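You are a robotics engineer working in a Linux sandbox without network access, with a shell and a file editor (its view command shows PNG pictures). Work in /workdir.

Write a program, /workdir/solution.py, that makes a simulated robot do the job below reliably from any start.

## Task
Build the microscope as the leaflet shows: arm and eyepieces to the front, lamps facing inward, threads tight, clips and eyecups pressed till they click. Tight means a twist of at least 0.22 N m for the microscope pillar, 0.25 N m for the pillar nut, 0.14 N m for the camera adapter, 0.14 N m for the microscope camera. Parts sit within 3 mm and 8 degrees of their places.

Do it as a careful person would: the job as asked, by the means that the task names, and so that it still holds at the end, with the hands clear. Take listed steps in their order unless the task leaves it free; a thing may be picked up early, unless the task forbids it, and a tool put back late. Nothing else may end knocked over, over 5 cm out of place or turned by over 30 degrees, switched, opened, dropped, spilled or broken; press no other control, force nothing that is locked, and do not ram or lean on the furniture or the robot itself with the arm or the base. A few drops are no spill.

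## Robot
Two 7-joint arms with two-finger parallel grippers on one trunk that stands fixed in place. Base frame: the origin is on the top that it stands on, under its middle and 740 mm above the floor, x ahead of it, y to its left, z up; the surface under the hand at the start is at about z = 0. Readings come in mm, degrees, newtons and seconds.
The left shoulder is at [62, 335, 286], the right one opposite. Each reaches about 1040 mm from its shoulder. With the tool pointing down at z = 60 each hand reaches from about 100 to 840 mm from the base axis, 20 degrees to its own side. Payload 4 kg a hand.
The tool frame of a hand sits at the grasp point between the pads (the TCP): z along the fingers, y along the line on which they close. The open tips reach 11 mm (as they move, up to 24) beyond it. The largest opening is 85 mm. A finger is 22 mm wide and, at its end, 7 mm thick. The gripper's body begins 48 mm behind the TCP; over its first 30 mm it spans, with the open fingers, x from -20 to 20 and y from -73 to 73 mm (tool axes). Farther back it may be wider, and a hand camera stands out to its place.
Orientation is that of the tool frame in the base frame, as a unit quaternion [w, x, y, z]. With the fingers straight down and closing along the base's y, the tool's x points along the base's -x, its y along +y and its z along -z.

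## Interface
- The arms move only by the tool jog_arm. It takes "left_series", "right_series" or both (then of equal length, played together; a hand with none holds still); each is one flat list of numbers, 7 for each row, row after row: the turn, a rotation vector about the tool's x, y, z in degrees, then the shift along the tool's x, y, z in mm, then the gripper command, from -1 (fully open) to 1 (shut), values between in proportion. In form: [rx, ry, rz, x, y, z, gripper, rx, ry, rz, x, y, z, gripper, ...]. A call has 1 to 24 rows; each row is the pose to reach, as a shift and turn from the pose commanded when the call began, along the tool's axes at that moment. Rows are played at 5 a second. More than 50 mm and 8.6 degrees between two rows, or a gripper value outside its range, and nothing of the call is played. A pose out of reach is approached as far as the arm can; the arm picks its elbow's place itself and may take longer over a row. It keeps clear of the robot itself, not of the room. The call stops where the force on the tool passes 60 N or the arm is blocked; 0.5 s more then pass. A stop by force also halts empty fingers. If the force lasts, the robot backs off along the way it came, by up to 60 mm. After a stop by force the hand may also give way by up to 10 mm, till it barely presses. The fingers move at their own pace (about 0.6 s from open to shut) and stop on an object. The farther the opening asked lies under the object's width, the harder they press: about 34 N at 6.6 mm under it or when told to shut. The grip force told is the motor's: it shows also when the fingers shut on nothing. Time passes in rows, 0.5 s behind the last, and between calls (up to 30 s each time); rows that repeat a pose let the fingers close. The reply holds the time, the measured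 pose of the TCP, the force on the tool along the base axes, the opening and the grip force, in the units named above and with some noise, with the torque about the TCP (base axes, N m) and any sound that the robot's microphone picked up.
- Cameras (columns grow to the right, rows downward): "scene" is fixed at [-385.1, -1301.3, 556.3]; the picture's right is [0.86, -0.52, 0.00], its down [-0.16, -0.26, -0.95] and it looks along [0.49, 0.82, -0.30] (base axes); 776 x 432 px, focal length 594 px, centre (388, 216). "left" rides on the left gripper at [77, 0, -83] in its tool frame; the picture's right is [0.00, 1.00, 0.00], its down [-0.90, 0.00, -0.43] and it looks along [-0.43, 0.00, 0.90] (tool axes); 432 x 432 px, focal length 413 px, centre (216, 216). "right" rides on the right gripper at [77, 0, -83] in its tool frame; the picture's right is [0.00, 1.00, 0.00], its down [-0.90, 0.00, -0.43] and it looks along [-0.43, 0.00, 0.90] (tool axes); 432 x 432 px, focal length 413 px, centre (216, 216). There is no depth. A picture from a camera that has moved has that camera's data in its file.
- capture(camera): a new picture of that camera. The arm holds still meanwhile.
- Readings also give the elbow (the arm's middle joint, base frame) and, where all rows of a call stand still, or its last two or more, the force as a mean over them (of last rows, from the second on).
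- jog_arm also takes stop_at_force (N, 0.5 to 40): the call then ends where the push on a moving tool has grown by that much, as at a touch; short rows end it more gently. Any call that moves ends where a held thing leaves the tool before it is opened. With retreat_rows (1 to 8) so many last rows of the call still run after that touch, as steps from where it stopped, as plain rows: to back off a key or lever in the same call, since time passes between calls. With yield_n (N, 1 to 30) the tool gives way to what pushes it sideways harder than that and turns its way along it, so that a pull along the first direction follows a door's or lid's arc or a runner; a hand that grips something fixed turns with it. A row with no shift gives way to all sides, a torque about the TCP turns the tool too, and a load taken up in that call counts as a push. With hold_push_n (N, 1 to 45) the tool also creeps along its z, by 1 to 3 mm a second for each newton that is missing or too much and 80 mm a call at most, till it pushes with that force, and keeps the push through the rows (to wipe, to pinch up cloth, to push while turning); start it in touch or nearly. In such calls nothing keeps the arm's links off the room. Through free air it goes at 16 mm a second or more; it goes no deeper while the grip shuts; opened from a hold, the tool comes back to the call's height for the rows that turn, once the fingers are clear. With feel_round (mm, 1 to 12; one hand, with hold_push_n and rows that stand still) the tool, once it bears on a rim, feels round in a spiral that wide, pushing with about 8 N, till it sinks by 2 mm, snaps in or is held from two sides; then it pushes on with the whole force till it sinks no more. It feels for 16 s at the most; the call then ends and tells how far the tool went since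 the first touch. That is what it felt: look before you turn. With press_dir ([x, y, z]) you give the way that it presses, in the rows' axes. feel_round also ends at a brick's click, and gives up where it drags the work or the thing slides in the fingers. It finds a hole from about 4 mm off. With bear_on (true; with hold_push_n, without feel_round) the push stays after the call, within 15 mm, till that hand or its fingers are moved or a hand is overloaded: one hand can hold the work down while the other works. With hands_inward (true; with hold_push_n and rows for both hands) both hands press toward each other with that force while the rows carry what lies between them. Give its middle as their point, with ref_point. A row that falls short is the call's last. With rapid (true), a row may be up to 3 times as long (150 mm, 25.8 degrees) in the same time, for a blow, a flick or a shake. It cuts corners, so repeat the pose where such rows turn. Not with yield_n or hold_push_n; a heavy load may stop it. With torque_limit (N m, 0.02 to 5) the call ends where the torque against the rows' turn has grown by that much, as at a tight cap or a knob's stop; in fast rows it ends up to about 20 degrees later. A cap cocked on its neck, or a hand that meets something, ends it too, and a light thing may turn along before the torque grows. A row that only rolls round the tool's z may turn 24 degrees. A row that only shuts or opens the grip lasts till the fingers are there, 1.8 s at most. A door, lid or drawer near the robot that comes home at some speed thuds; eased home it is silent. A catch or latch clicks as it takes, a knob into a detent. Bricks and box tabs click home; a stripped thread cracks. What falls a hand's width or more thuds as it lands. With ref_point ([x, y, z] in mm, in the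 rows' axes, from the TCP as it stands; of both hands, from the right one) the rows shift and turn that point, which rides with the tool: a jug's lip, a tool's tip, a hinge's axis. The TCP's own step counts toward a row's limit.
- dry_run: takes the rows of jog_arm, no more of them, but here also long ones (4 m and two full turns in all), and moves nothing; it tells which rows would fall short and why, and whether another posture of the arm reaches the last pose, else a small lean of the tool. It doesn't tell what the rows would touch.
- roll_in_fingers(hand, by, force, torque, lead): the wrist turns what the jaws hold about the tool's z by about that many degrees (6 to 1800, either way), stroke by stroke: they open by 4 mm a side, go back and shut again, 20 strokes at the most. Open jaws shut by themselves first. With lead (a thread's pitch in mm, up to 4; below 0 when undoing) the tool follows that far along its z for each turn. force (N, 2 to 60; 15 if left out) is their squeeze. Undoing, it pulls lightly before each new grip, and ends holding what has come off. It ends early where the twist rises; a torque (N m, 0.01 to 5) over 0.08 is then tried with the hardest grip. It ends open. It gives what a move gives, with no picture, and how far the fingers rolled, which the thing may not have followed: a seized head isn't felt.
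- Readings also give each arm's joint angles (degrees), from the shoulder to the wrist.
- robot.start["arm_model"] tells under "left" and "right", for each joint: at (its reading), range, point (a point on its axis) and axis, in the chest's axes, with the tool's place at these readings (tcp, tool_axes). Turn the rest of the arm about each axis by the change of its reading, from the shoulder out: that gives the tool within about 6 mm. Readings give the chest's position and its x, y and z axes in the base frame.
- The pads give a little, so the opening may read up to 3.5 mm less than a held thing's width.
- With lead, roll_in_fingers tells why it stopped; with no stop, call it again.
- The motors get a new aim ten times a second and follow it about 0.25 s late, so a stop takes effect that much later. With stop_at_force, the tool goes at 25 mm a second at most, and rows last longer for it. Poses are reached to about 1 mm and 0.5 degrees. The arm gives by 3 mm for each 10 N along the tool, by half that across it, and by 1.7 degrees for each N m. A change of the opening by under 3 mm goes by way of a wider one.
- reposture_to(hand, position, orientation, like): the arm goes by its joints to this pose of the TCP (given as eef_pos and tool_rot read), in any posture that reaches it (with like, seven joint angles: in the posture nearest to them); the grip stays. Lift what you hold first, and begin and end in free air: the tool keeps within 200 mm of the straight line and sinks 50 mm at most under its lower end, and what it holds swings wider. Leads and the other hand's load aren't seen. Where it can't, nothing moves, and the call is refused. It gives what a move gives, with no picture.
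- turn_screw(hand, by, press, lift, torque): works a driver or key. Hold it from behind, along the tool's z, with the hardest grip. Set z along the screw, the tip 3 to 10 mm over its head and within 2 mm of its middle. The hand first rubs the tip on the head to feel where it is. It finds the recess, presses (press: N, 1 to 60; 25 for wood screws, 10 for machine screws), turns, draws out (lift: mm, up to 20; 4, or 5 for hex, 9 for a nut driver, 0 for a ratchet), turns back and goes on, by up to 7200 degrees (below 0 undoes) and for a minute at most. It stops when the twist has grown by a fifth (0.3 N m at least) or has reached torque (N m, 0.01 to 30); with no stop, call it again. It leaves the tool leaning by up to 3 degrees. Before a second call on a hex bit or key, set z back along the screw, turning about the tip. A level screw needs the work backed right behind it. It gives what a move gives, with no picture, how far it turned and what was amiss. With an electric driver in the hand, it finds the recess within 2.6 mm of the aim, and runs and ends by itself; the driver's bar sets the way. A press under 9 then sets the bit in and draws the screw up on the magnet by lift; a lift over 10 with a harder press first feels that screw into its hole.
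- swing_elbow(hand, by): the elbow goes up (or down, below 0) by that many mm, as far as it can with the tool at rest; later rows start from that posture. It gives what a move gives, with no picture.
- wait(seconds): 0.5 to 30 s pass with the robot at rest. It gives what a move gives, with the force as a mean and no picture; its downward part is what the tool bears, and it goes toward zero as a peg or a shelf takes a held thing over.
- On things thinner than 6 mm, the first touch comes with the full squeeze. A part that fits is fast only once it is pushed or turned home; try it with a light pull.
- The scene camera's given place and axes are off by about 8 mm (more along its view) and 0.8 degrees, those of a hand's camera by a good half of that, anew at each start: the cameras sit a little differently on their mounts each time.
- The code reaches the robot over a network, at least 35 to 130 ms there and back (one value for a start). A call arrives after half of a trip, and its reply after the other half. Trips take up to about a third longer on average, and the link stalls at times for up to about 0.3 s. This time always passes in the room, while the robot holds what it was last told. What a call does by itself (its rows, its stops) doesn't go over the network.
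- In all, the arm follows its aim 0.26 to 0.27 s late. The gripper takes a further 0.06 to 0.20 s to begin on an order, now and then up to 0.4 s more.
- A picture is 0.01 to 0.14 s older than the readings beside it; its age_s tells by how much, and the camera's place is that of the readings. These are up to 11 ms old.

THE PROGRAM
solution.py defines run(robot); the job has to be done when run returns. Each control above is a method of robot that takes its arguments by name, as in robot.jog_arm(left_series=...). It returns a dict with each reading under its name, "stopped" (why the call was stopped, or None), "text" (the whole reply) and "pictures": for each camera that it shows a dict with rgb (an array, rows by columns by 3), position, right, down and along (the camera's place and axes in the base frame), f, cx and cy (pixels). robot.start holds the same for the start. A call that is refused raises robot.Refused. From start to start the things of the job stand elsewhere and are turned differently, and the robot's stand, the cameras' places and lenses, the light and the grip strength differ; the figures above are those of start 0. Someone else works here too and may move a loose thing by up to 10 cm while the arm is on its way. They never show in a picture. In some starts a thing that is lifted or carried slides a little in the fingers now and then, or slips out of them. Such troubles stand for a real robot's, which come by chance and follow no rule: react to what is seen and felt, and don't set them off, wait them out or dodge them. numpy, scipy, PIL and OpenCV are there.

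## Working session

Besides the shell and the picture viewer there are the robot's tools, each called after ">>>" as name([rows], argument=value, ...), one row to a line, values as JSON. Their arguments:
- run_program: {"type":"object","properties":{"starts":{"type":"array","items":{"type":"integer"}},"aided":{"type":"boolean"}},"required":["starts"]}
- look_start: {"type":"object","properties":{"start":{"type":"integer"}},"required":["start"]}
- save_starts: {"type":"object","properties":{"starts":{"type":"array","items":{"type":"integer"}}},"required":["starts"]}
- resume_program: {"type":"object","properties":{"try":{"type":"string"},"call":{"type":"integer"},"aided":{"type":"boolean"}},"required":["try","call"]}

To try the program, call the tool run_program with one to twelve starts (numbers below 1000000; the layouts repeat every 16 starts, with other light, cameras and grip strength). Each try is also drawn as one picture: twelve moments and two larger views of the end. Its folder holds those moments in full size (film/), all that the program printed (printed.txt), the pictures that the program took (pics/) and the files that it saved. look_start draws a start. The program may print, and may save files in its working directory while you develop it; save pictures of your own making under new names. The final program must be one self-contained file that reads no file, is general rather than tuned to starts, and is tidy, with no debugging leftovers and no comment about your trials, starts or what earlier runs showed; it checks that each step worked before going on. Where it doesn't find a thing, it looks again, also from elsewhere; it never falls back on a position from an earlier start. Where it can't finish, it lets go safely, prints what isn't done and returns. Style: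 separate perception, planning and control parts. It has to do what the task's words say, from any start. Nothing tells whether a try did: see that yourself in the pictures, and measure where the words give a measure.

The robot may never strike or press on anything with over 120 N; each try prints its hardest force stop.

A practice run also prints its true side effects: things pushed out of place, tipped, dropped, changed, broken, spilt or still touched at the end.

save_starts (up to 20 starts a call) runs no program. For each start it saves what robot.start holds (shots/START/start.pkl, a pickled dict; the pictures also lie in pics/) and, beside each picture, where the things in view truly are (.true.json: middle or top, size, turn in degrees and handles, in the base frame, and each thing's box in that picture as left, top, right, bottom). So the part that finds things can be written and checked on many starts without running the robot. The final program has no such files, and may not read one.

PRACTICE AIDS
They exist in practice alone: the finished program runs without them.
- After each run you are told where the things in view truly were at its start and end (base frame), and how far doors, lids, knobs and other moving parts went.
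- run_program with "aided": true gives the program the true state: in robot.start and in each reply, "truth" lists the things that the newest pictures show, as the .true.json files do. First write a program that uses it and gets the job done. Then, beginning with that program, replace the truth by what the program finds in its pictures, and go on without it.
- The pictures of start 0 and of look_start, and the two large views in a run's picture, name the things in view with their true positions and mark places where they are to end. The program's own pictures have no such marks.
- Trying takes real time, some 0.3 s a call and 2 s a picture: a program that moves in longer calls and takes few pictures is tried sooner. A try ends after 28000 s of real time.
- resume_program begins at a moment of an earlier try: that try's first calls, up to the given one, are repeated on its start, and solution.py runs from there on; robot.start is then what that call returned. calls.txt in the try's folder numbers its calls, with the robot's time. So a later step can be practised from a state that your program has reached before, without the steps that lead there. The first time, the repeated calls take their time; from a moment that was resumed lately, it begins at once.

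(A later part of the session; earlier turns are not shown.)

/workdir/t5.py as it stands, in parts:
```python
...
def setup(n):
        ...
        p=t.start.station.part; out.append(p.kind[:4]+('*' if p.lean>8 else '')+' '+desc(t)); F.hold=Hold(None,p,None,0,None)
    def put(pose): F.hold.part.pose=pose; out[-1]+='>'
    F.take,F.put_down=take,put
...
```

```bash
cd /workdir; export OMP_NUM_THREADS=1; sed -i "s/def put(pose): F.hold.part.pose=pose; out\[-1\]+='>'/def put(pose): F.hold.part.pose=pose; out[-1]+='>(%d,%d)'%tuple(pose[:2,3])/" t5.py; (timeout 570 python3 t5.py 0 1 2 3 4 5 6 7 15 11 > tmp/t5a.txt 2>&1 &) ; timeout 560 python3 t5.py 13 8 9 10 12 14 > tmp/t5b.txt 2>&1; sleep 15; cat tmp/t5a.txt tmp/t5b.txt
```

```text
0 35s disc R0:0/1.4, clip R0:0/1.4, clip R0:0/1.4, lamp R0:15/2.1, lamp* R2:-90/10.7>(343,-542), lamp* L0:45/3.1, pill R0:0/2.1, !C, [pillar L:45/2.0], slee R0:45/2.9, arm L0:0/1.4, coll L0:0/1.4, nut L0:0/2.3, [us arm R0:55/2.6], zoom L0:0/1.4, head R0:0/1.5, rela L0:-15/2.2, adap R0:25/6.3>(180,-170), adap L0:0/1.5, came R0:35/6.6>(330,-470), came R0:0/1.4, eyep L0:0/1.5, eyep L0:15/2.0, eyec R0:0/1.6, eyec L0:-15/1.9, [camera R0:0/0.7], !C, !C, !C, [us arm NONE]
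1 36s disc L0:0/1.4, clip L0:0/1.4, clip L0:0/1.4, lamp R0:15/1.8, lamp R0:35/2.7, pill R0:0/1.4, slee R0:70/7.6>(90,-530), !C, !C, [pillar L:-55/5.2], slee R0:45/2.8, arm R0:0/1.7, coll R0:0/1.4, nut R0:0/1.4, [us arm R0:55/1.9], zoom L0:25/2.6, head R0:0/1.8, rela R0:25/2.3, adap R0:0/1.4, came R0:0/4.5, eyep R0:25/2.4, eyep R0:35/2.8, eyec R0:25/2.6, eyec R0:35/3.0, [camera R0:0/0.7], !C, !C, !C, [us arm NONE]
2 33s disc R0:0/1.4, clip R0:0/1.4, clip R0:0/1.4, lamp L1:0/2.4, lamp L0:15/2.0, pill L0:0/2.1, arm R0:0/4.0>(300,-551), [pillar L:45/1.9], slee R0:45/3.6, arm R0:0/1.4, coll R0:0/1.4, nut R0:0/1.6, [us arm R0:55/2.4], zoom R0:0/1.4, head R0:0/1.9, rela L0:15/2.0, adap R0:0/1.9, came R0:0/1.4, eyep L0:0/1.5, eyep L0:0/1.5, eyec L0:0/1.5, eyec L0:15/2.1, [camera R0:0/0.7], !C, !C, !C, [us arm NONE]
3 29s disc R0:45/2.9, clip R0:25/2.5, clip R0:35/2.7, lamp L0:-25/2.3, lamp R0:15/1.8, pill R0:0/2.7, arm R0:0/3.5>(83,123), [pillar R:45/1.9], slee R0:55/4.2, arm R0:0/1.4, coll R0:0/1.4, nut L0:-15/5.8>(540,-260), nut R0:0/1.4, [us arm R0:70/2.2], zoom R0:15/2.0, head R0:0/1.4, rela R0:15/2.0, adap R0:0/1.4, came R0:0/1.4, eyep R0:0/1.7, eyep R0:0/1.6, eyec R0:0/1.7, eyec R0:0/1.6, [camera R0:0/0.7], !C, !C, !C, [us arm NONE]
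4 29s disc R0:0/2.2, clip R0:0/1.5, clip R0:0/1.5, lamp L0:-15/2.0, lamp R1:0/4.0, pill R0:0/2.0, arm L0:0/4.1>(171,-139), [pillar R:45/1.5], slee R0:45/2.9, arm R0:15/2.2, coll R0:0/1.4, nut L0:0/5.3>(420,-110), nut R0:0/1.4, [us arm R0:55/1.9], zoom R0:0/1.4, head R0:0/1.4, rela R0:35/2.7, adap R0:0/1.4, came R0:0/1.4, eyep R0:25/2.3, eyep R0:15/2.0, eyec R0:25/2.4, eyec R0:15/2.1, [camera R0:0/0.7], !C, !C, !C, [us arm NONE]
5 29s disc R0:0/2.0, clip R0:15/2.0, clip* R0:15/2.1, lamp R0:15/1.8, lamp R0:15/1.8, pill R0:0/1.6, !C, !C, !C, [pillar NONE], slee R0:45/2.8, arm R0:0/2.0, coll R0:0/1.4, nut L0:25/6.7>(120,10), nut R0:0/1.4, [us arm R0:55/1.9], zoom R0:15/2.1, head R0:0/1.7, rela R0:15/2.0, adap R0:0/1.4, came R0:0/1.7, eyep R0:35/2.6, eyep R0:25/2.2, eyec R0:35/2.7, eyec R0:25/2.3, [camera R0:0/0.7], !C, !C, !C, [us arm NONE]
6 32s disc R0:0/1.4, clip R0:0/1.4, clip R0:0/1.4, lamp L0:25/2.5, lamp L0:15/2.0, pill L0:0/1.4, arm R0:0/3.9>(330,-491), [pillar L:45/2.5], slee R0:45/2.9, arm R0:0/1.4, coll R0:0/1.4, nut R0:0/1.4, [us arm R0:55/2.4], zoom L0:0/1.4, head L0:0/1.4, rela L0:0/1.4, adap L0:0/2.4, came L0:-35/6.9>(330,-500), came R0:0/1.4, eyep L0:0/1.5, eyep L0:0/1.6, eyec L0:0/1.5, eyec L0:0/1.5, [camera R0:0/0.7], !C, !C, !C, [us arm NONE]
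13 32s disc R0:45/2.9, clip R0:15/2.5, clip* L5:90/24.8>(528,288), clip* R0:45/6.3, lamp R0:15/1.9, lamp* R3:-90/11.8>(69,90), lamp* R0:55/5.2, pill R0:0/1.4, [pillar R:45/1.6], slee R0:45/2.9, arm R0:0/1.8, coll R0:0/1.4, nut R0:0/1.8, [us arm R1:55/5.4], zoom R0:0/1.4, head R0:-15/2.2, rela R0:0/1.4, adap R0:0/1.4, came R0:0/1.4, eyep R0:0/1.8, eyep R0:0/1.8, eyec R0:-15/1.9, eyec R0:-15/2.0, [camera R0:0/0.7], [us arm R1:55/5.4]
8 33s disc R0:45/2.9, clip R0:35/2.7, clip* L0:35/14.5>(553,-153), clip* R0:0/1.7, lamp L0:-35/2.5, lamp R0:15/2.0, pill R0:0/1.4, !C, [pillar R:45/2.0], slee R0:45/2.9, arm R0:0/1.6, coll R0:0/1.4, nut R0:25/6.2>(420,-260), nut R0:0/1.4, [us arm R0:70/2.2], zoom R0:0/1.4, head R0:0/1.4, rela R0:0/1.4, adap R0:0/1.4, came R0:0/1.8, eyep R0:0/1.9, eyep R0:0/1.8, eyec R0:0/2.0, eyec R0:0/1.8, [camera R0:0/0.7], !C, !C, !C, [us arm NONE]
9 43s disc L0:0/1.8, clip L0:0/1.6, clip L0:0/1.8, lamp L1:-15/4.5, lamp* L0:-70/5.5, pill L0:0/1.6, !C, !C, !C, [pillar NONE], slee R0:45/3.0, arm R0:15/2.3, coll L0:0/1.6, nut L0:0/1.4, [us arm R0:55/2.1], zoom R0:15/1.9, head R0:0/1.4, rela R0:0/1.4, adap R0:0/1.4, came R0:0/1.4, eyep L0:-15/1.9, eyep L0:-25/2.6, eyec R0:35/3.7, eyec R0:25/3.6, [camera R0:0/0.7], !C, !C, !C, [us arm NONE]
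10 29s disc R0:0/2.9, clip R0:0/1.9, clip R0:0/1.9, lamp L0:-15/1.8, lamp* R2:90/19.9>(47,86), lamp* R0:35/11.7@, lamp R0:15/1.9, pill R0:0/1.6, slee R0:0/4.2>(540,-200), [pillar L:-55/4.2], slee R0:45/2.7, arm R0:15/2.1, coll R0:0/1.7, nut R0:0/1.4, [us arm R0:55/1.9], zoom R0:15/1.9, head R0:0/1.4, rela R0:0/1.4, adap R0:0/1.4, came R0:0/1.4, eyep R0:25/2.3, eyep R0:15/2.0, eyec R0:25/2.4, eyec R0:15/2.2, [camera R0:0/0.7], !C, !C, !C, [us arm NONE]
12 40s disc R0:0/1.4, clip R0:0/1.4, clip* R0:-90/11.9>(81,148), clip* R0:35/6.2, lamp R1:0/2.2, lamp* L1:70/17.2>(189,-419), lamp* L0:45/4.2, pill L0:0/1.4, arm R0:0/4.0>(300,-521), [pillar L:45/1.8], slee L0:45/3.3, arm R0:0/1.4, coll R0:0/1.4, nut L0:0/2.4, [us arm R0:55/2.4], zoom L0:0/1.4, head L0:0/1.4, rela L0:0/1.4, adap L0:0/2.4, came R0:0/1.4, eyep L0:0/1.5, eyep L0:0/1.5, eyec L0:0/1.6, eyec L0:0/1.5, [camera R0:0/0.7], !C, !C, !C, [us arm NONE]
14 35s disc L0:0/1.4, clip L0:0/1.4, clip* L0:-45/8.7, lamp L0:-15/2.1, lamp R0:25/2.3, pill R0:0/1.4, arm L0:0/3.4>(533,76), [pillar R:45/1.5], slee R0:45/3.5, arm R0:0/1.8, coll R0:0/1.4, nut L0:25/6.2>(570,10), nut R0:0/1.4, [us arm R0:55/1.9], zoom R0:35/2.6, head R0:0/1.6, rela R0:0/1.4, adap R0:25/6.3>(570,-80), adap R0:0/1.4, came R0:0/2.3, eyep R0:35/2.8, eyep R0:25/2.6, eyec R0:35/2.9, eyec R0:25/2.8, [camera R0:0/0.7], !C, !C, !C, [us arm NONE]
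```

```bash
cd /workdir && ls && wc -l src/* && cat tmp/t5a.txt | tail -40 && cat mk.py && ps aux | grep python | head
```

```text
cal.py
crop.py
d2.py
dev.py
devlib.py
dims.py
e1.py
e2.py
ed.py
lib.py
lst.py
meas.py
mk.py
mk.sh
mont.py
overlay.py
pics
pm.py
runs
s1.py
shots
solution.py
src
start0
sv.py
t1.py
t2.py
t3.py
t4.py
t5.py
t6.py
tmp
x0.py
x1.py
x2.py
    19 src/00_head.py
   219 src/10_geometry.py
   264 src/20_models.py
   331 src/30_vision.py
    92 src/34_calibration.py
   580 src/36_finding.py
   501 src/50_planning.py
   183 src/60_control.py
   315 src/62_crew.py
   472 src/64_fitter.py
   230 src/70_job.py
  3206 total
0 35s disc R0:0/1.4, clip R0:0/1.4, clip R0:0/1.4, lamp R0:15/2.1, lamp* R2:-90/10.7>(343,-542), lamp* L0:45/3.1, pill R0:0/2.1, !C, [pillar L:45/2.0], slee R0:45/2.9, arm L0:0/1.4, coll L0:0/1.4, nut L0:0/2.3, [us arm R0:55/2.6], zoom L0:0/1.4, head R0:0/1.5, rela L0:-15/2.2, adap R0:25/6.3>(180,-170), adap L0:0/1.5, came R0:35/6.6>(330,-470), came R0:0/1.4, eyep L0:0/1.5, eyep L0:15/2.0, eyec R0:0/1.6, eyec L0:-15/1.9, [camera R0:0/0.7], !C, !C, !C, [us arm NONE]
1 36s disc L0:0/1.4, clip L0:0/1.4, clip L0:0/1.4, lamp R0:15/1.8, lamp R0:35/2.7, pill R0:0/1.4, slee R0:70/7.6>(90,-530), !C, !C, [pillar L:-55/5.2], slee R0:45/2.8, arm R0:0/1.7, coll R0:0/1.4, nut R0:0/1.4, [us arm R0:55/1.9], zoom L0:25/2.6, head R0:0/1.8, rela R0:25/2.3, adap R0:0/1.4, came R0:0/4.5, eyep R0:25/2.4, eyep R0:35/2.8, eyec R0:25/2.6, eyec R0:35/3.0, [camera R0:0/0.7], !C, !C, !C, [us arm NONE]
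2 33s disc R0:0/1.4, clip R0:0/1.4, clip R0:0/1.4, lamp L1:0/2.4, lamp L0:15/2.0, pill L0:0/2.1, arm R0:0/4.0>(300,-551), [pillar L:45/1.9], slee R0:45/3.6, arm R0:0/1.4, coll R0:0/1.4, nut R0:0/1.6, [us arm R0:55/2.4], zoom R0:0/1.4, head R0:0/1.9, rela L0:15/2.0, adap R0:0/1.9, came R0:0/1.4, eyep L0:0/1.5, eyep L0:0/1.5, eyec L0:0/1.5, eyec L0:15/2.1, [camera R0:0/0.7], !C, !C, !C, [us arm NONE]
3 29s disc R0:45/2.9, clip R0:25/2.5, clip R0:35/2.7, lamp L0:-25/2.3, lamp R0:15/1.8, pill R0:0/2.7, arm R0:0/3.5>(83,123), [pillar R:45/1.9], slee R0:55/4.2, arm R0:0/1.4, coll R0:0/1.4, nut L0:-15/5.8>(540,-260), nut R0:0/1.4, [us arm R0:70/2.2], zoom R0:15/2.0, head R0:0/1.4, rela R0:15/2.0, adap R0:0/1.4, came R0:0/1.4, eyep R0:0/1.7, eyep R0:0/1.6, eyec R0:0/1.7, eyec R0:0/1.6, [camera R0:0/0.7], !C, !C, !C, [us arm NONE]
4 29s disc R0:0/2.2, clip R0:0/1.5, clip R0:0/1.5, lamp L0:-15/2.0, lamp R1:0/4.0, pill R0:0/2.0, arm L0:0/4.1>(171,-139), [pillar R:45/1.5], slee R0:45/2.9, arm R0:15/2.2, coll R0:0/1.4, nut L0:0/5.3>(420,-110), nut R0:0/1.4, [us arm R0:55/1.9], zoom R0:0/1.4, head R0:0/1.4, rela R0:35/2.7, adap R0:0/1.4, came R0:0/1.4, eyep R0:25/2.3, eyep R0:15/2.0, eyec R0:25/2.4, eyec R0:15/2.1, [camera R0:0/0.7], !C, !C, !C, [us arm NONE]
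5 29s disc R0:0/2.0, clip R0:15/2.0, clip* R0:15/2.1, lamp R0:15/1.8, lamp R0:15/1.8, pill R0:0/1.6, !C, !C, !C, [pillar NONE], slee R0:45/2.8, arm R0:0/2.0, coll R0:0/1.4, nut L0:25/6.7>(120,10), nut R0:0/1.4, [us arm R0:55/1.9], zoom R0:15/2.1, head R0:0/1.7, rela R0:15/2.0, adap R0:0/1.4, came R0:0/1.7, eyep R0:35/2.6, eyep R0:25/2.2, eyec R0:35/2.7, eyec R0:25/2.3, [camera R0:0/0.7], !C, !C, !C, [us arm NONE]
6 32s disc R0:0/1.4, clip R0:0/1.4, clip R0:0/1.4, lamp L0:25/2.5, lamp L0:15/2.0, pill L0:0/1.4, arm R0:0/3.9>(330,-491), [pillar L:45/2.5], slee R0:45/2.9, arm R0:0/1.4, coll R0:0/1.4, nut R0:0/1.4, [us arm R0:55/2.4], zoom L0:0/1.4, head L0:0/1.4, rela L0:0/1.4, adap L0:0/2.4, came L0:-35/6.9>(330,-500), came R0:0/1.4, eyep L0:0/1.5, eyep L0:0/1.6, eyec L0:0/1.5, eyec L0:0/1.5, [camera R0:0/0.7], !C, !C, !C, [us arm NONE]
7 31s disc R0:45/2.9, clip L0:-15/2.1, clip* L0:-90/12.7>(220,-132), clip* L0:-45/6.5, lamp L0:-15/1.9, lamp R0:15/1.8, pill R0:0/1.4, !C, !C, !C, [pillar L:-55/4.9], slee R0:55/3.3, arm R0:15/2.0, coll R0:0/1.4, nut R0:0/1.4, [us arm R0:70/2.0], zoom R0:0/1.4, head R0:0/1.4, rela R0:0/1.5, adap R0:25/6.4>(540,9), adap R0:0/1.4, came R0:0/1.4, eyep R0:25/2.4, eyep R0:15/2.1, eyec R0:25/2.6, eyec R0:15/2.3, [camera R0:0/0.7], !C, !C, !C, [us arm NONE]
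15 30s disc R0:0/1.4, clip R0:0/1.4, clip R0:0/1.4, lamp L1:0/2.4, lamp L0:15/2.0, pill L0:0/1.4, !C, !C, !C, [pillar NONE], slee R0:45/2.9, arm R0:0/1.4, coll L0:0/1.4, nut R0:0/1.8, [us arm R0:55/2.4], zoom L0:0/1.4, head L0:0/1.4, rela L0:0/1.4, adap R0:0/1.4, came L0:-15/6.0>(240,-230), came L0:0/1.4, eyep L0:0/1.5, eyep L0:0/1.5, eyec L0:0/1.5, eyec R0:0/1.6, [camera R0:0/0.7], !C, !C, !C, [us arm NONE]
11 30s disc L0:45/2.9, clip R0:0/1.4, clip R0:0/1.4, lamp L1:0/2.5, lamp L0:15/2.0, pill R0:-25/6.1>(270,159), pill L0:0/1.4, arm R0:0/4.0>(300,-551), [pillar L:45/1.9], slee R0:45/3.0, arm R0:0/1.4, coll L0:0/1.4, nut L0:0/1.5, [us arm R0:55/2.4], zoom R0:0/1.4, head L0:0/1.4, rela R0:0/1.8, adap R0:0/1.4, came L0:0/1.4, eyep L0:0/1.5, eyep L0:0/1.5, eyec L0:0/1.5, eyec R0:0/1.6, [camera R0:0/0.7], !C, !C, !C, [us arm NONE]
"""mk.py [final] [resume=path] [stop=text] [fails=n] [extra.py]"""
import sys,glob,re
opt=dict(a.split('=',1) for a in sys.argv[1:] if '=' in a)
src=''.join(open(f).read() for f in sorted(glob.glob('/workdir/src/*.py')))
if 'final' in sys.argv:
    src=''.join(l.replace('#PROD ','') for l in src.splitlines(True) if not l.rstrip().endswith('#DEV'))
else:
    src+=f"\nRESUME={opt.get('resume')!r}; STOP_AT={opt.get('stop')!r}; MAX_FAILS={opt.get('fails',99)}; DROPS={opt.get('drop')!r}\n"+open('/workdir/overlay.py').read()
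    src+=''.join(open(a).read() for a in sys.argv[1:] if a.endswith('.py'))
compile(src,'solution.py','exec'); open('/workdir/solution.py','w').write(src); print(len(src.splitlines()),'lines')
agent     3647  0.0  0.0   4320  2648 ?        S    14:41   0:00 grep python
```

```bash
cd /workdir && cat src/62_crew.py
```

```text
class Crew:
    """Both arms at the desk.  One moves and looks while the other waits out of its way."""

    PARKS = {'left': (35, 330, 400, 0, 0, 0), 'right': (-80, 400, 380, 0, 0, 0)}
    HUBS = {'left': (-15, 400, 420, 0, 0, 0), 'right': (10, 400, 420, 0, 0, 0)}

    # For the parts that show their places well: how far they may have shifted and turned,
    # and how many pixels of their outline it takes to tell.
    PLAY = {'base': (1.2, 0.4, 150), 'clip': (0.7, 6, 80), 'arm': (1.2, 2, 500), 'zoom': (1.0, 0, 250),
            'head': (1.2, 6, 500), 'camera': (0.7, 4, 150)}

    def __init__(self, robot):
        readings, self.refusal = dict(robot.start), robot.Refused
        self.sounds, self.offsets = [], itertools.cycle((40, -50, 90, 0))
        self.hands = {side: Hand(robot, readings, self.sounds, side) for side in self.PARKS}
        self.parks = {side: hand.linkage.pose(self.PARKS[side]) for side, hand in self.hands.items()}
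        self.desk = Desk([hand.linkage.shoulder for hand in self.hands.values()])
        self.planner = Planner({side: hand.linkage for side, hand in self.hands.items()},
                               {side: hand.mount for side, hand in self.hands.items()})

    def other(self, hand):
        return self.hands['left' if hand.side == 'right' else 'right']

    def heard_last(self, *sounds):
        return bool(self.sounds) and self.sounds[-1] in sounds

    def room(self, side, without=(), wary=True, slack=0.0):
        """What an arm must keep clear of."""
        desk, other = self.desk, self.other(self.hands[side])
        return Room([arm_cloud(other.linkage, self.parks[other.side]), desk.back_wall(), desk.bumps,
                     desk.clutter if wary else desk.least_clutter, *(body.cloud for body in desk.things(without))], slack)

    def rooms(self, without=(), wary=True, slack=0.0):
        return {side: self.room(side, without, wary, slack) for side in self.hands}

    def stops(self, part, wish, keep_off=(), held=False):
        """Stations on free places at which a part may be put down, as near to a wish as may be.
        For a part that is held already there are more turns, and as a last resort the way it was found."""
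        rests = [part.mesh.toppled(np.array(side, float)) for side in STEADY_SIDES[part.kind]]
        fees = [2.5 if rest[2, 2] > 0.999 else 4.0 if SYMMETRY[part.kind] else 5.5 for rest in rests]
        stations = []
        for rest, fee in [*zip(rests, fees), *[(part.pose, 15.0)] * held]:
            points = apply(rest, part.mesh.cloud)
            rest = shift(*-apply(rest, part.mesh.middle)[:2], -points[:, 2].min()) @ rest
            radius = np.linalg.norm(apply(rest, part.mesh.cloud)[:, :2 if fee < 15 else 3], axis=1).max()
            period = SYMMETRY[part.kind] if rest[2, 2] > 0.999 and not held else 360
            stations += [Station(shift(*place) @ turn('z', yaw) @ rest, 40 * UP, fee=fee + rank / 20)
                         for rank, place in enumerate(self.desk.places_near(wish, radius, keep_off))
                         for yaw in range(0, period, 45) or (0,)]
        return stations

    def route(self, hand, start, goal, boxes, without=(), loaded=False):
        """The poses of a clear way for a hand, or None."""
        routers = (Router(hand.linkage, self.room(hand.side, without, wary), boxes, start, goal) for wary in (True, False))
        return next(filter(None, (router.find(loaded) for router in routers)), None)

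    def passage(self, hand, goal, boxes, loaded=False):
        """A clear way from where a hand is.  If the arm can't follow the nearest one, it leads
        back to where the hand came from or through the free air ahead, where that helps."""
        nearest = self.route(hand, hand.pose, goal, boxes, loaded=loaded)
        if nearest and hand.reaches(spaced(nearest, 20)):
            return nearest
        hub = hand.linkage.pose(self.HUBS[hand.side])
        for stops in ([hand.came_from], [hub], [hand.came_from, hub]):
            legs = [self.route(hand, a, b, boxes) for a, b in zip([hand.pose, *stops], [*stops, goal])]
            if all(legs) and hand.reaches(spaced(sum(legs, []), 23)):
                log('detour', hand.side, len(stops), stops[0] is hub)  #DEV
                return sum(legs, [])
        log('no passage', hand.side, bool(nearest), hand.robot.last_text)  #DEV
        return nearest

    def travel(self, hand, goal, load=None):
        """Takes a hand, with the bounds of its load, to a pose, over the things in between."""
        if goal is not self.parks[hand.side]:
            self.park(self.other(hand))
        boxes = hand_boxes(85) if load is None else np.vstack([hand_boxes(hand.width), load])
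        for _ in range(3):
            if load is None and hand.contorted:
                self.untwist(hand)
            route = self.passage(hand, goal, boxes, loaded=load is not None)
            if route is None:
                raise Trouble('there is no clear way for the arm')
            stopped = hand.follow(route)
            if stopped and 'held thing' in stopped:
                raise Trouble('the part has slipped out of the fingers')
            if stopped or np.linalg.norm(hand.read('ft_force')) > 25:
                self.back_out(hand, route)
                raise Trouble(f'the {hand.side} arm has met something')
            hand.raise_elbow()
            distance, angle = gap(hand.pose, goal)
            if distance < 8 and angle < 4:
                hand.came_from = route[0] if gap(route[0], goal)[0] > 100 else hand.came_from
                return
            log('short', hand.side, distance, angle, hand.read('joint angles'), hand.readings['text'][-300:])  #DEV
        self.planner.shunned.append((hand.side, goal @ shift(z=STAND_OFF), 3.0))
        raise Trouble(f'the {hand.side} arm fell short of its goal')

    def back_out(self, hand, route):
        """Notes that something is in the way where a hand is, and takes it back along its route."""
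        reached = min(range(len(route)), key=lambda index: np.dot(gap(route[index], hand.pose), [1, 3]))
        bumps = apply(hand.pose, hand_boxes(hand.width)[-4:].mean(2))
        log('bump', hand.side, hand.pose[:3, 3], hand.pose[:3, 2], hand.read('ft_force'), reached, len(route))  #DEV
        hand.follow([hand.pose, *route[max(reached - 1, 0)::-1]], 25)
        if Room([bumps]).clearance(hand.pose, hand_boxes(85)) > 10:
            self.desk.bumps = np.vstack([self.desk.bumps, bumps])

    def untwist(self, hand):
        """Brings an arm back to its usual kind of posture, if it can get high enough over the things round it."""
        high = hand.linkage.pose((hand.linkage.posture(self.parks[hand.side])[0], 400, 480, 0, 0, 0))
        points = np.vstack([self.desk.clutter, *(part.cloud for part in self.desk.parts)])
        top = points[np.linalg.norm(points[:, :2] - hand.pose[:2, 3], axis=1) < 400, 2].max(initial=0)
        if hand.pose[2, 3] < top + 100:
            hand.follow(self.route(hand, hand.pose, shift(z=top + 120 - hand.pose[2, 3]) @ hand.pose, hand_boxes(85))
                        or [hand.pose] * 2)
        log('untwist', hand.side, hand.pose[:3, 3], top, hand.read('joint angles'))  #DEV
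        if hand.pose[2, 3] > top + 70:
            with contextlib.suppress(self.refusal):
                hand.reposture(high)

    def park(self, hand):
        if gap(hand.pose, self.parks[hand.side])[0] > 20:
            self.travel(hand, self.parks[hand.side])

    def get_ready(self):
        """Brings both arms to their waiting places with the elbows up, and notes how hard they grip."""
        for hand in self.hands.values():
            hand.slide((390 - hand.pose[2, 3]) * UP)
        forces = []
        for side in ('right', 'left'):
            hand = self.hands[side]
            try:
                hand.reposture(self.parks[side])
            except hand.robot.Refused:
                self.park(hand)
            hand.set_opening(0)
            forces.append(float(hand.read('finger_force')))
            hand.aim_fingers(85)
        self.planner.strength = max(forces)
        log('strength', forces)  #DEV

    def look_at(self, target, distance, slant, roll, sides=None, earlier=()):
        """A view of a target in a list, which is empty if no arm can take it."""
        target = np.array(target, float)
        options = [(*self.planner.viewpoint(side, self.room(side), target, distance, slant, roll, earlier), side)
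                   for side in sides or self.hands]
        cost, pose, side = min(options, key=lambda option: option[0])
        if cost > 3.5:
            log('no viewpoint', target, distance, slant, roll, cost)  #DEV
            return []
        self.hands[side].aim_fingers(85)
        try:
            self.travel(self.hands[side], pose)
        except Trouble as trouble:
            print(f'A look is left out: {trouble}.')
            return []
        return [self.hands[side].look()]

    def survey(self, offset=0):
        """Views of the whole desk, row by row, and of its front edge."""
        views = []
        for side, rows, edge in (('left', (290, 100, -90), [(50, -150)]),
                                 ('right', (-850, -660, -470, -280), [(50, 150), (0, -560)])):
            for number, y in enumerate(rows):
                way = 1 if number % 2 else -1
                for x, slant, roll in [(130, 22, -45), (330, 10, 0), (530, 0, 45)][::-way]:
                    views += self.look_at((x + offset / 3, y - offset, 0), 470, slant, roll * way, [side])
            for x, y in edge:
                views += self.look_at((x, y + offset / 3, 0), 470, 0, offset / 2, [side])
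        return views

    def calibrate(self, views):
        errors = calibrate(views, {side: hand.mount_error for side, hand in self.hands.items()})
        for side, hand in self.hands.items():
            hand.mount_error = errors[side]
            log('mount', side, to_twist(errors[side]))  #DEV

    def take_stock(self):
        """Finds the parts, and finds from close looks at the bare desk how the cameras sit."""
        views = self.survey()
        self.calibrate(views)
        self.desk.take_stock(views)
        log_parts(self.desk, views)  #DEV
        if self.desk.missing():
            views += self.survey(offset=80)
            self.calibrate(views)
            self.desk.take_stock(views)
            log_parts(self.desk, views)  #DEV
        for side in ('right', 'left'):
            for place in self.bare_places(side)[:4]:
                close = [view for roll in (-70, 0, 70) for view in self.look_at(place, 190, 25.5, roll, [side])]
                views += close
                if len(close) == 3:
                    break
        self.calibrate(views)
        if 'base' not in self.desk.built:
            raise Trouble('the base is not to be seen')
        self.locate('base', views_of(self.desk.built['base'], views, count=8), loose=True)

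    def bare_places(self, side):
        """Free places of the desk, first those that an arm reaches with ease."""
        shoulder = self.hands[side].linkage.shoulder
        places = [np.r_[place, 0] for radius in (90, 60) for place in sorted(
            self.desk.free_places(radius), key=lambda place: abs(np.linalg.norm(place - shoulder[:2]) - 450))]
        room = self.room(side)
        return list(itertools.islice((place for place in places if all(
            self.planner.viewpoint(side, room, place, 190, 25.5, roll)[0] < 1 for roll in (-70, 0, 70))), 4))

    def look_round(self, target, distance, rolls=(-70, 0, 70)):
        """Views of a target from several sides."""
        views = []
        for farther, slant in ((0, 20), (110, 10)):
            for roll in rolls if len(views) < 2 else ():
                views += self.look_at(target, distance + farther, slant, roll, earlier=views)
        return views

    def locate(self, name, views, loose=False):
        """Corrects the place of a built part from views, by way of the nearest part that shows it well;
        returns whether they showed it.  If the look is loose or the fit poor, it may have moved farther."""
        desk = self.desk
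        while desk.built[name].kind not in self.PLAY:
            name = STEP_OF[name].onto
        part, others = desk.built[name], [other for other in desk.built.values() if other is not desk.built[name]]
        play, turning, length = self.PLAY[part.kind]

        def fits(mesh, scale, yaws):
            return [fit_pose(Body(mesh, part.pose @ turn('z', yaw * turning)), views, [scale * play] * 2 + [0, 0, 0, turning],
                             others, part.pose) for yaw in yaws if views]

        fit = max(fits(LANDMARKS[part.kind], 1, [0]), key=lambda fit: fit.support, default=Fit(part.pose, 0, 0))
        if loose or fit.support < 0.45:
            wider = max(fits(LANDMARKS[part.kind], 2, (0, -2.5, 2.5, -5, 5)), key=lambda fit: fit.support, default=fit)
            fit = wider if wider.support > fit.support + 0.05 else fit
        log('locate', name, to_twist(inverse(part.pose) @ fit.pose), fit.support, round(fit.length), keep=views and (Body(LANDMARKS[part.kind], fit.pose), *views))  #DEV
        if fit.length > length and fit.support > 0.33:
            desk.move_built(name, fit.pose)
            return True
        if fit.length > length and name == 'base' and fits(part.mesh, 2, [0])[0].support < 0.33:
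            desk.base_in_doubt = True
            raise Trouble('the base is not where it was')
        return False

    def find_base(self):
        """Looks for the base, and for what is built on it, round where it was."""
        desk, base = self.desk, self.desk.built['base']
        views = self.look_round(base.middle, 480)
        known = desk.things(desk.built.values())
        volume = Volume(views, base.middle[:2] - 260, base.middle[:2] + 260, known)
        guesses = [base.pose, *(pose for _, pose in volume.candidates('base', np.eye(4), True, 8))]
        fits = [fit_pose(Body(base.mesh, pose), views, [3, 3, 0, 0, 0, 2], known) for pose in guesses]
        best = max(fits, key=lambda fit: fit.support - gap(fit.pose, base.pose)[1] / 1000)
        log('find base', to_twist(inverse(base.pose) @ best.pose), best.support)  #DEV
        if best.support > 0.35:
            desk.move_built('base', best.pose)
        desk.base_in_doubt = False
        self.locate('base', views, loose=True)
        top = list(desk.built)[-1]
        self.locate(top, self.look_round(desk.built[top].middle, 280, (-45, 45)), loose=True)

    def find_in_guide(self, step, seat, least=Desk.LIKELY):
        """A part that was lost near its seat and is in the guide there, or None.  One that lies beside it is noted."""
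        desk = self.desk
        if not desk.lost or np.linalg.norm(desk.lost[-1][:2] - seat[:2, 3]) > 130:
            return None
        views = self.look_round(apply(seat, MESHES[step.kind].middle), 200 + MESHES[step.kind].radius)
        heights = np.arange(0, min(step.mouth, 24) + 1, 2.0)
        yaws = range(-30, 31, 15) if step.kind in ('clip', 'arm', 'head', 'camera') else (0,)
        part = max((examine(step.kind, seat @ shift(z=z) @ turn('z', yaw), views, desk.things(), 0.3)
                    for z in heights for yaw in yaws), key=lambda part: part.quality)
        offset = to_twist(inverse(seat) @ part.pose)
        log('in guide', offset, part.quality, keep=views and (part, *views))  #DEV
        if part.quality < least or np.linalg.norm(offset[:2]) > 4:
            desk.search_on_top(views, seat[:3, 3], 70, np.inf)
            return None
        desk.parts.append(part)
        desk.lost.pop()
        return part

    def find_missing(self):
        """Looks for the missing parts: round where they were last, then on the base, then all over the desk."""
        desk = self.desk
        while desk.lost:
            place = desk.lost.pop()
            if desk.missing():
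                views = self.look_round(place * [1, 1, 0], 430)
                desk.review(views)
                desk.search_near(views, place, 220)
                log_parts(desk, views)  #DEV
        if desk.missing():
            stage = apply(desk.built['base'].pose, 25 * UP)
            desk.search_on_top(self.look_round(stage, 250), stage, 140, 45)
        if desk.missing():
            views = self.survey(next(self.offsets))
            desk.review(views)
            desk.take_stock(views)
            desk.lost.clear()
            if desk.missing():
                desk.mistakes.clear()
            log_parts(desk, views)  #DEV

    def inspect(self, part):
        """Takes a close look at a part that lies askew or was poorly seen, and finds it anew."""
        views = self.look_round(part.middle, 200 + part.mesh.radius)
        if len(views) > 1:
            self.desk.forget(part)
            self.desk.search_near(views, part.middle, 40 + part.mesh.radius, [part])
            log_parts(self.desk, views, part.kind)  #DEV
            if self.desk.missing()[part.kind]:
                self.desk.mistakes.append(part)
                self.desk.doubted.append(part.middle)
                raise Trouble(f'the {part.kind} is not where it seemed to be')
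            self.desk.lost.pop()
            part = [other for other in self.desk.parts if other.kind == part.kind][-1]
        return part
```

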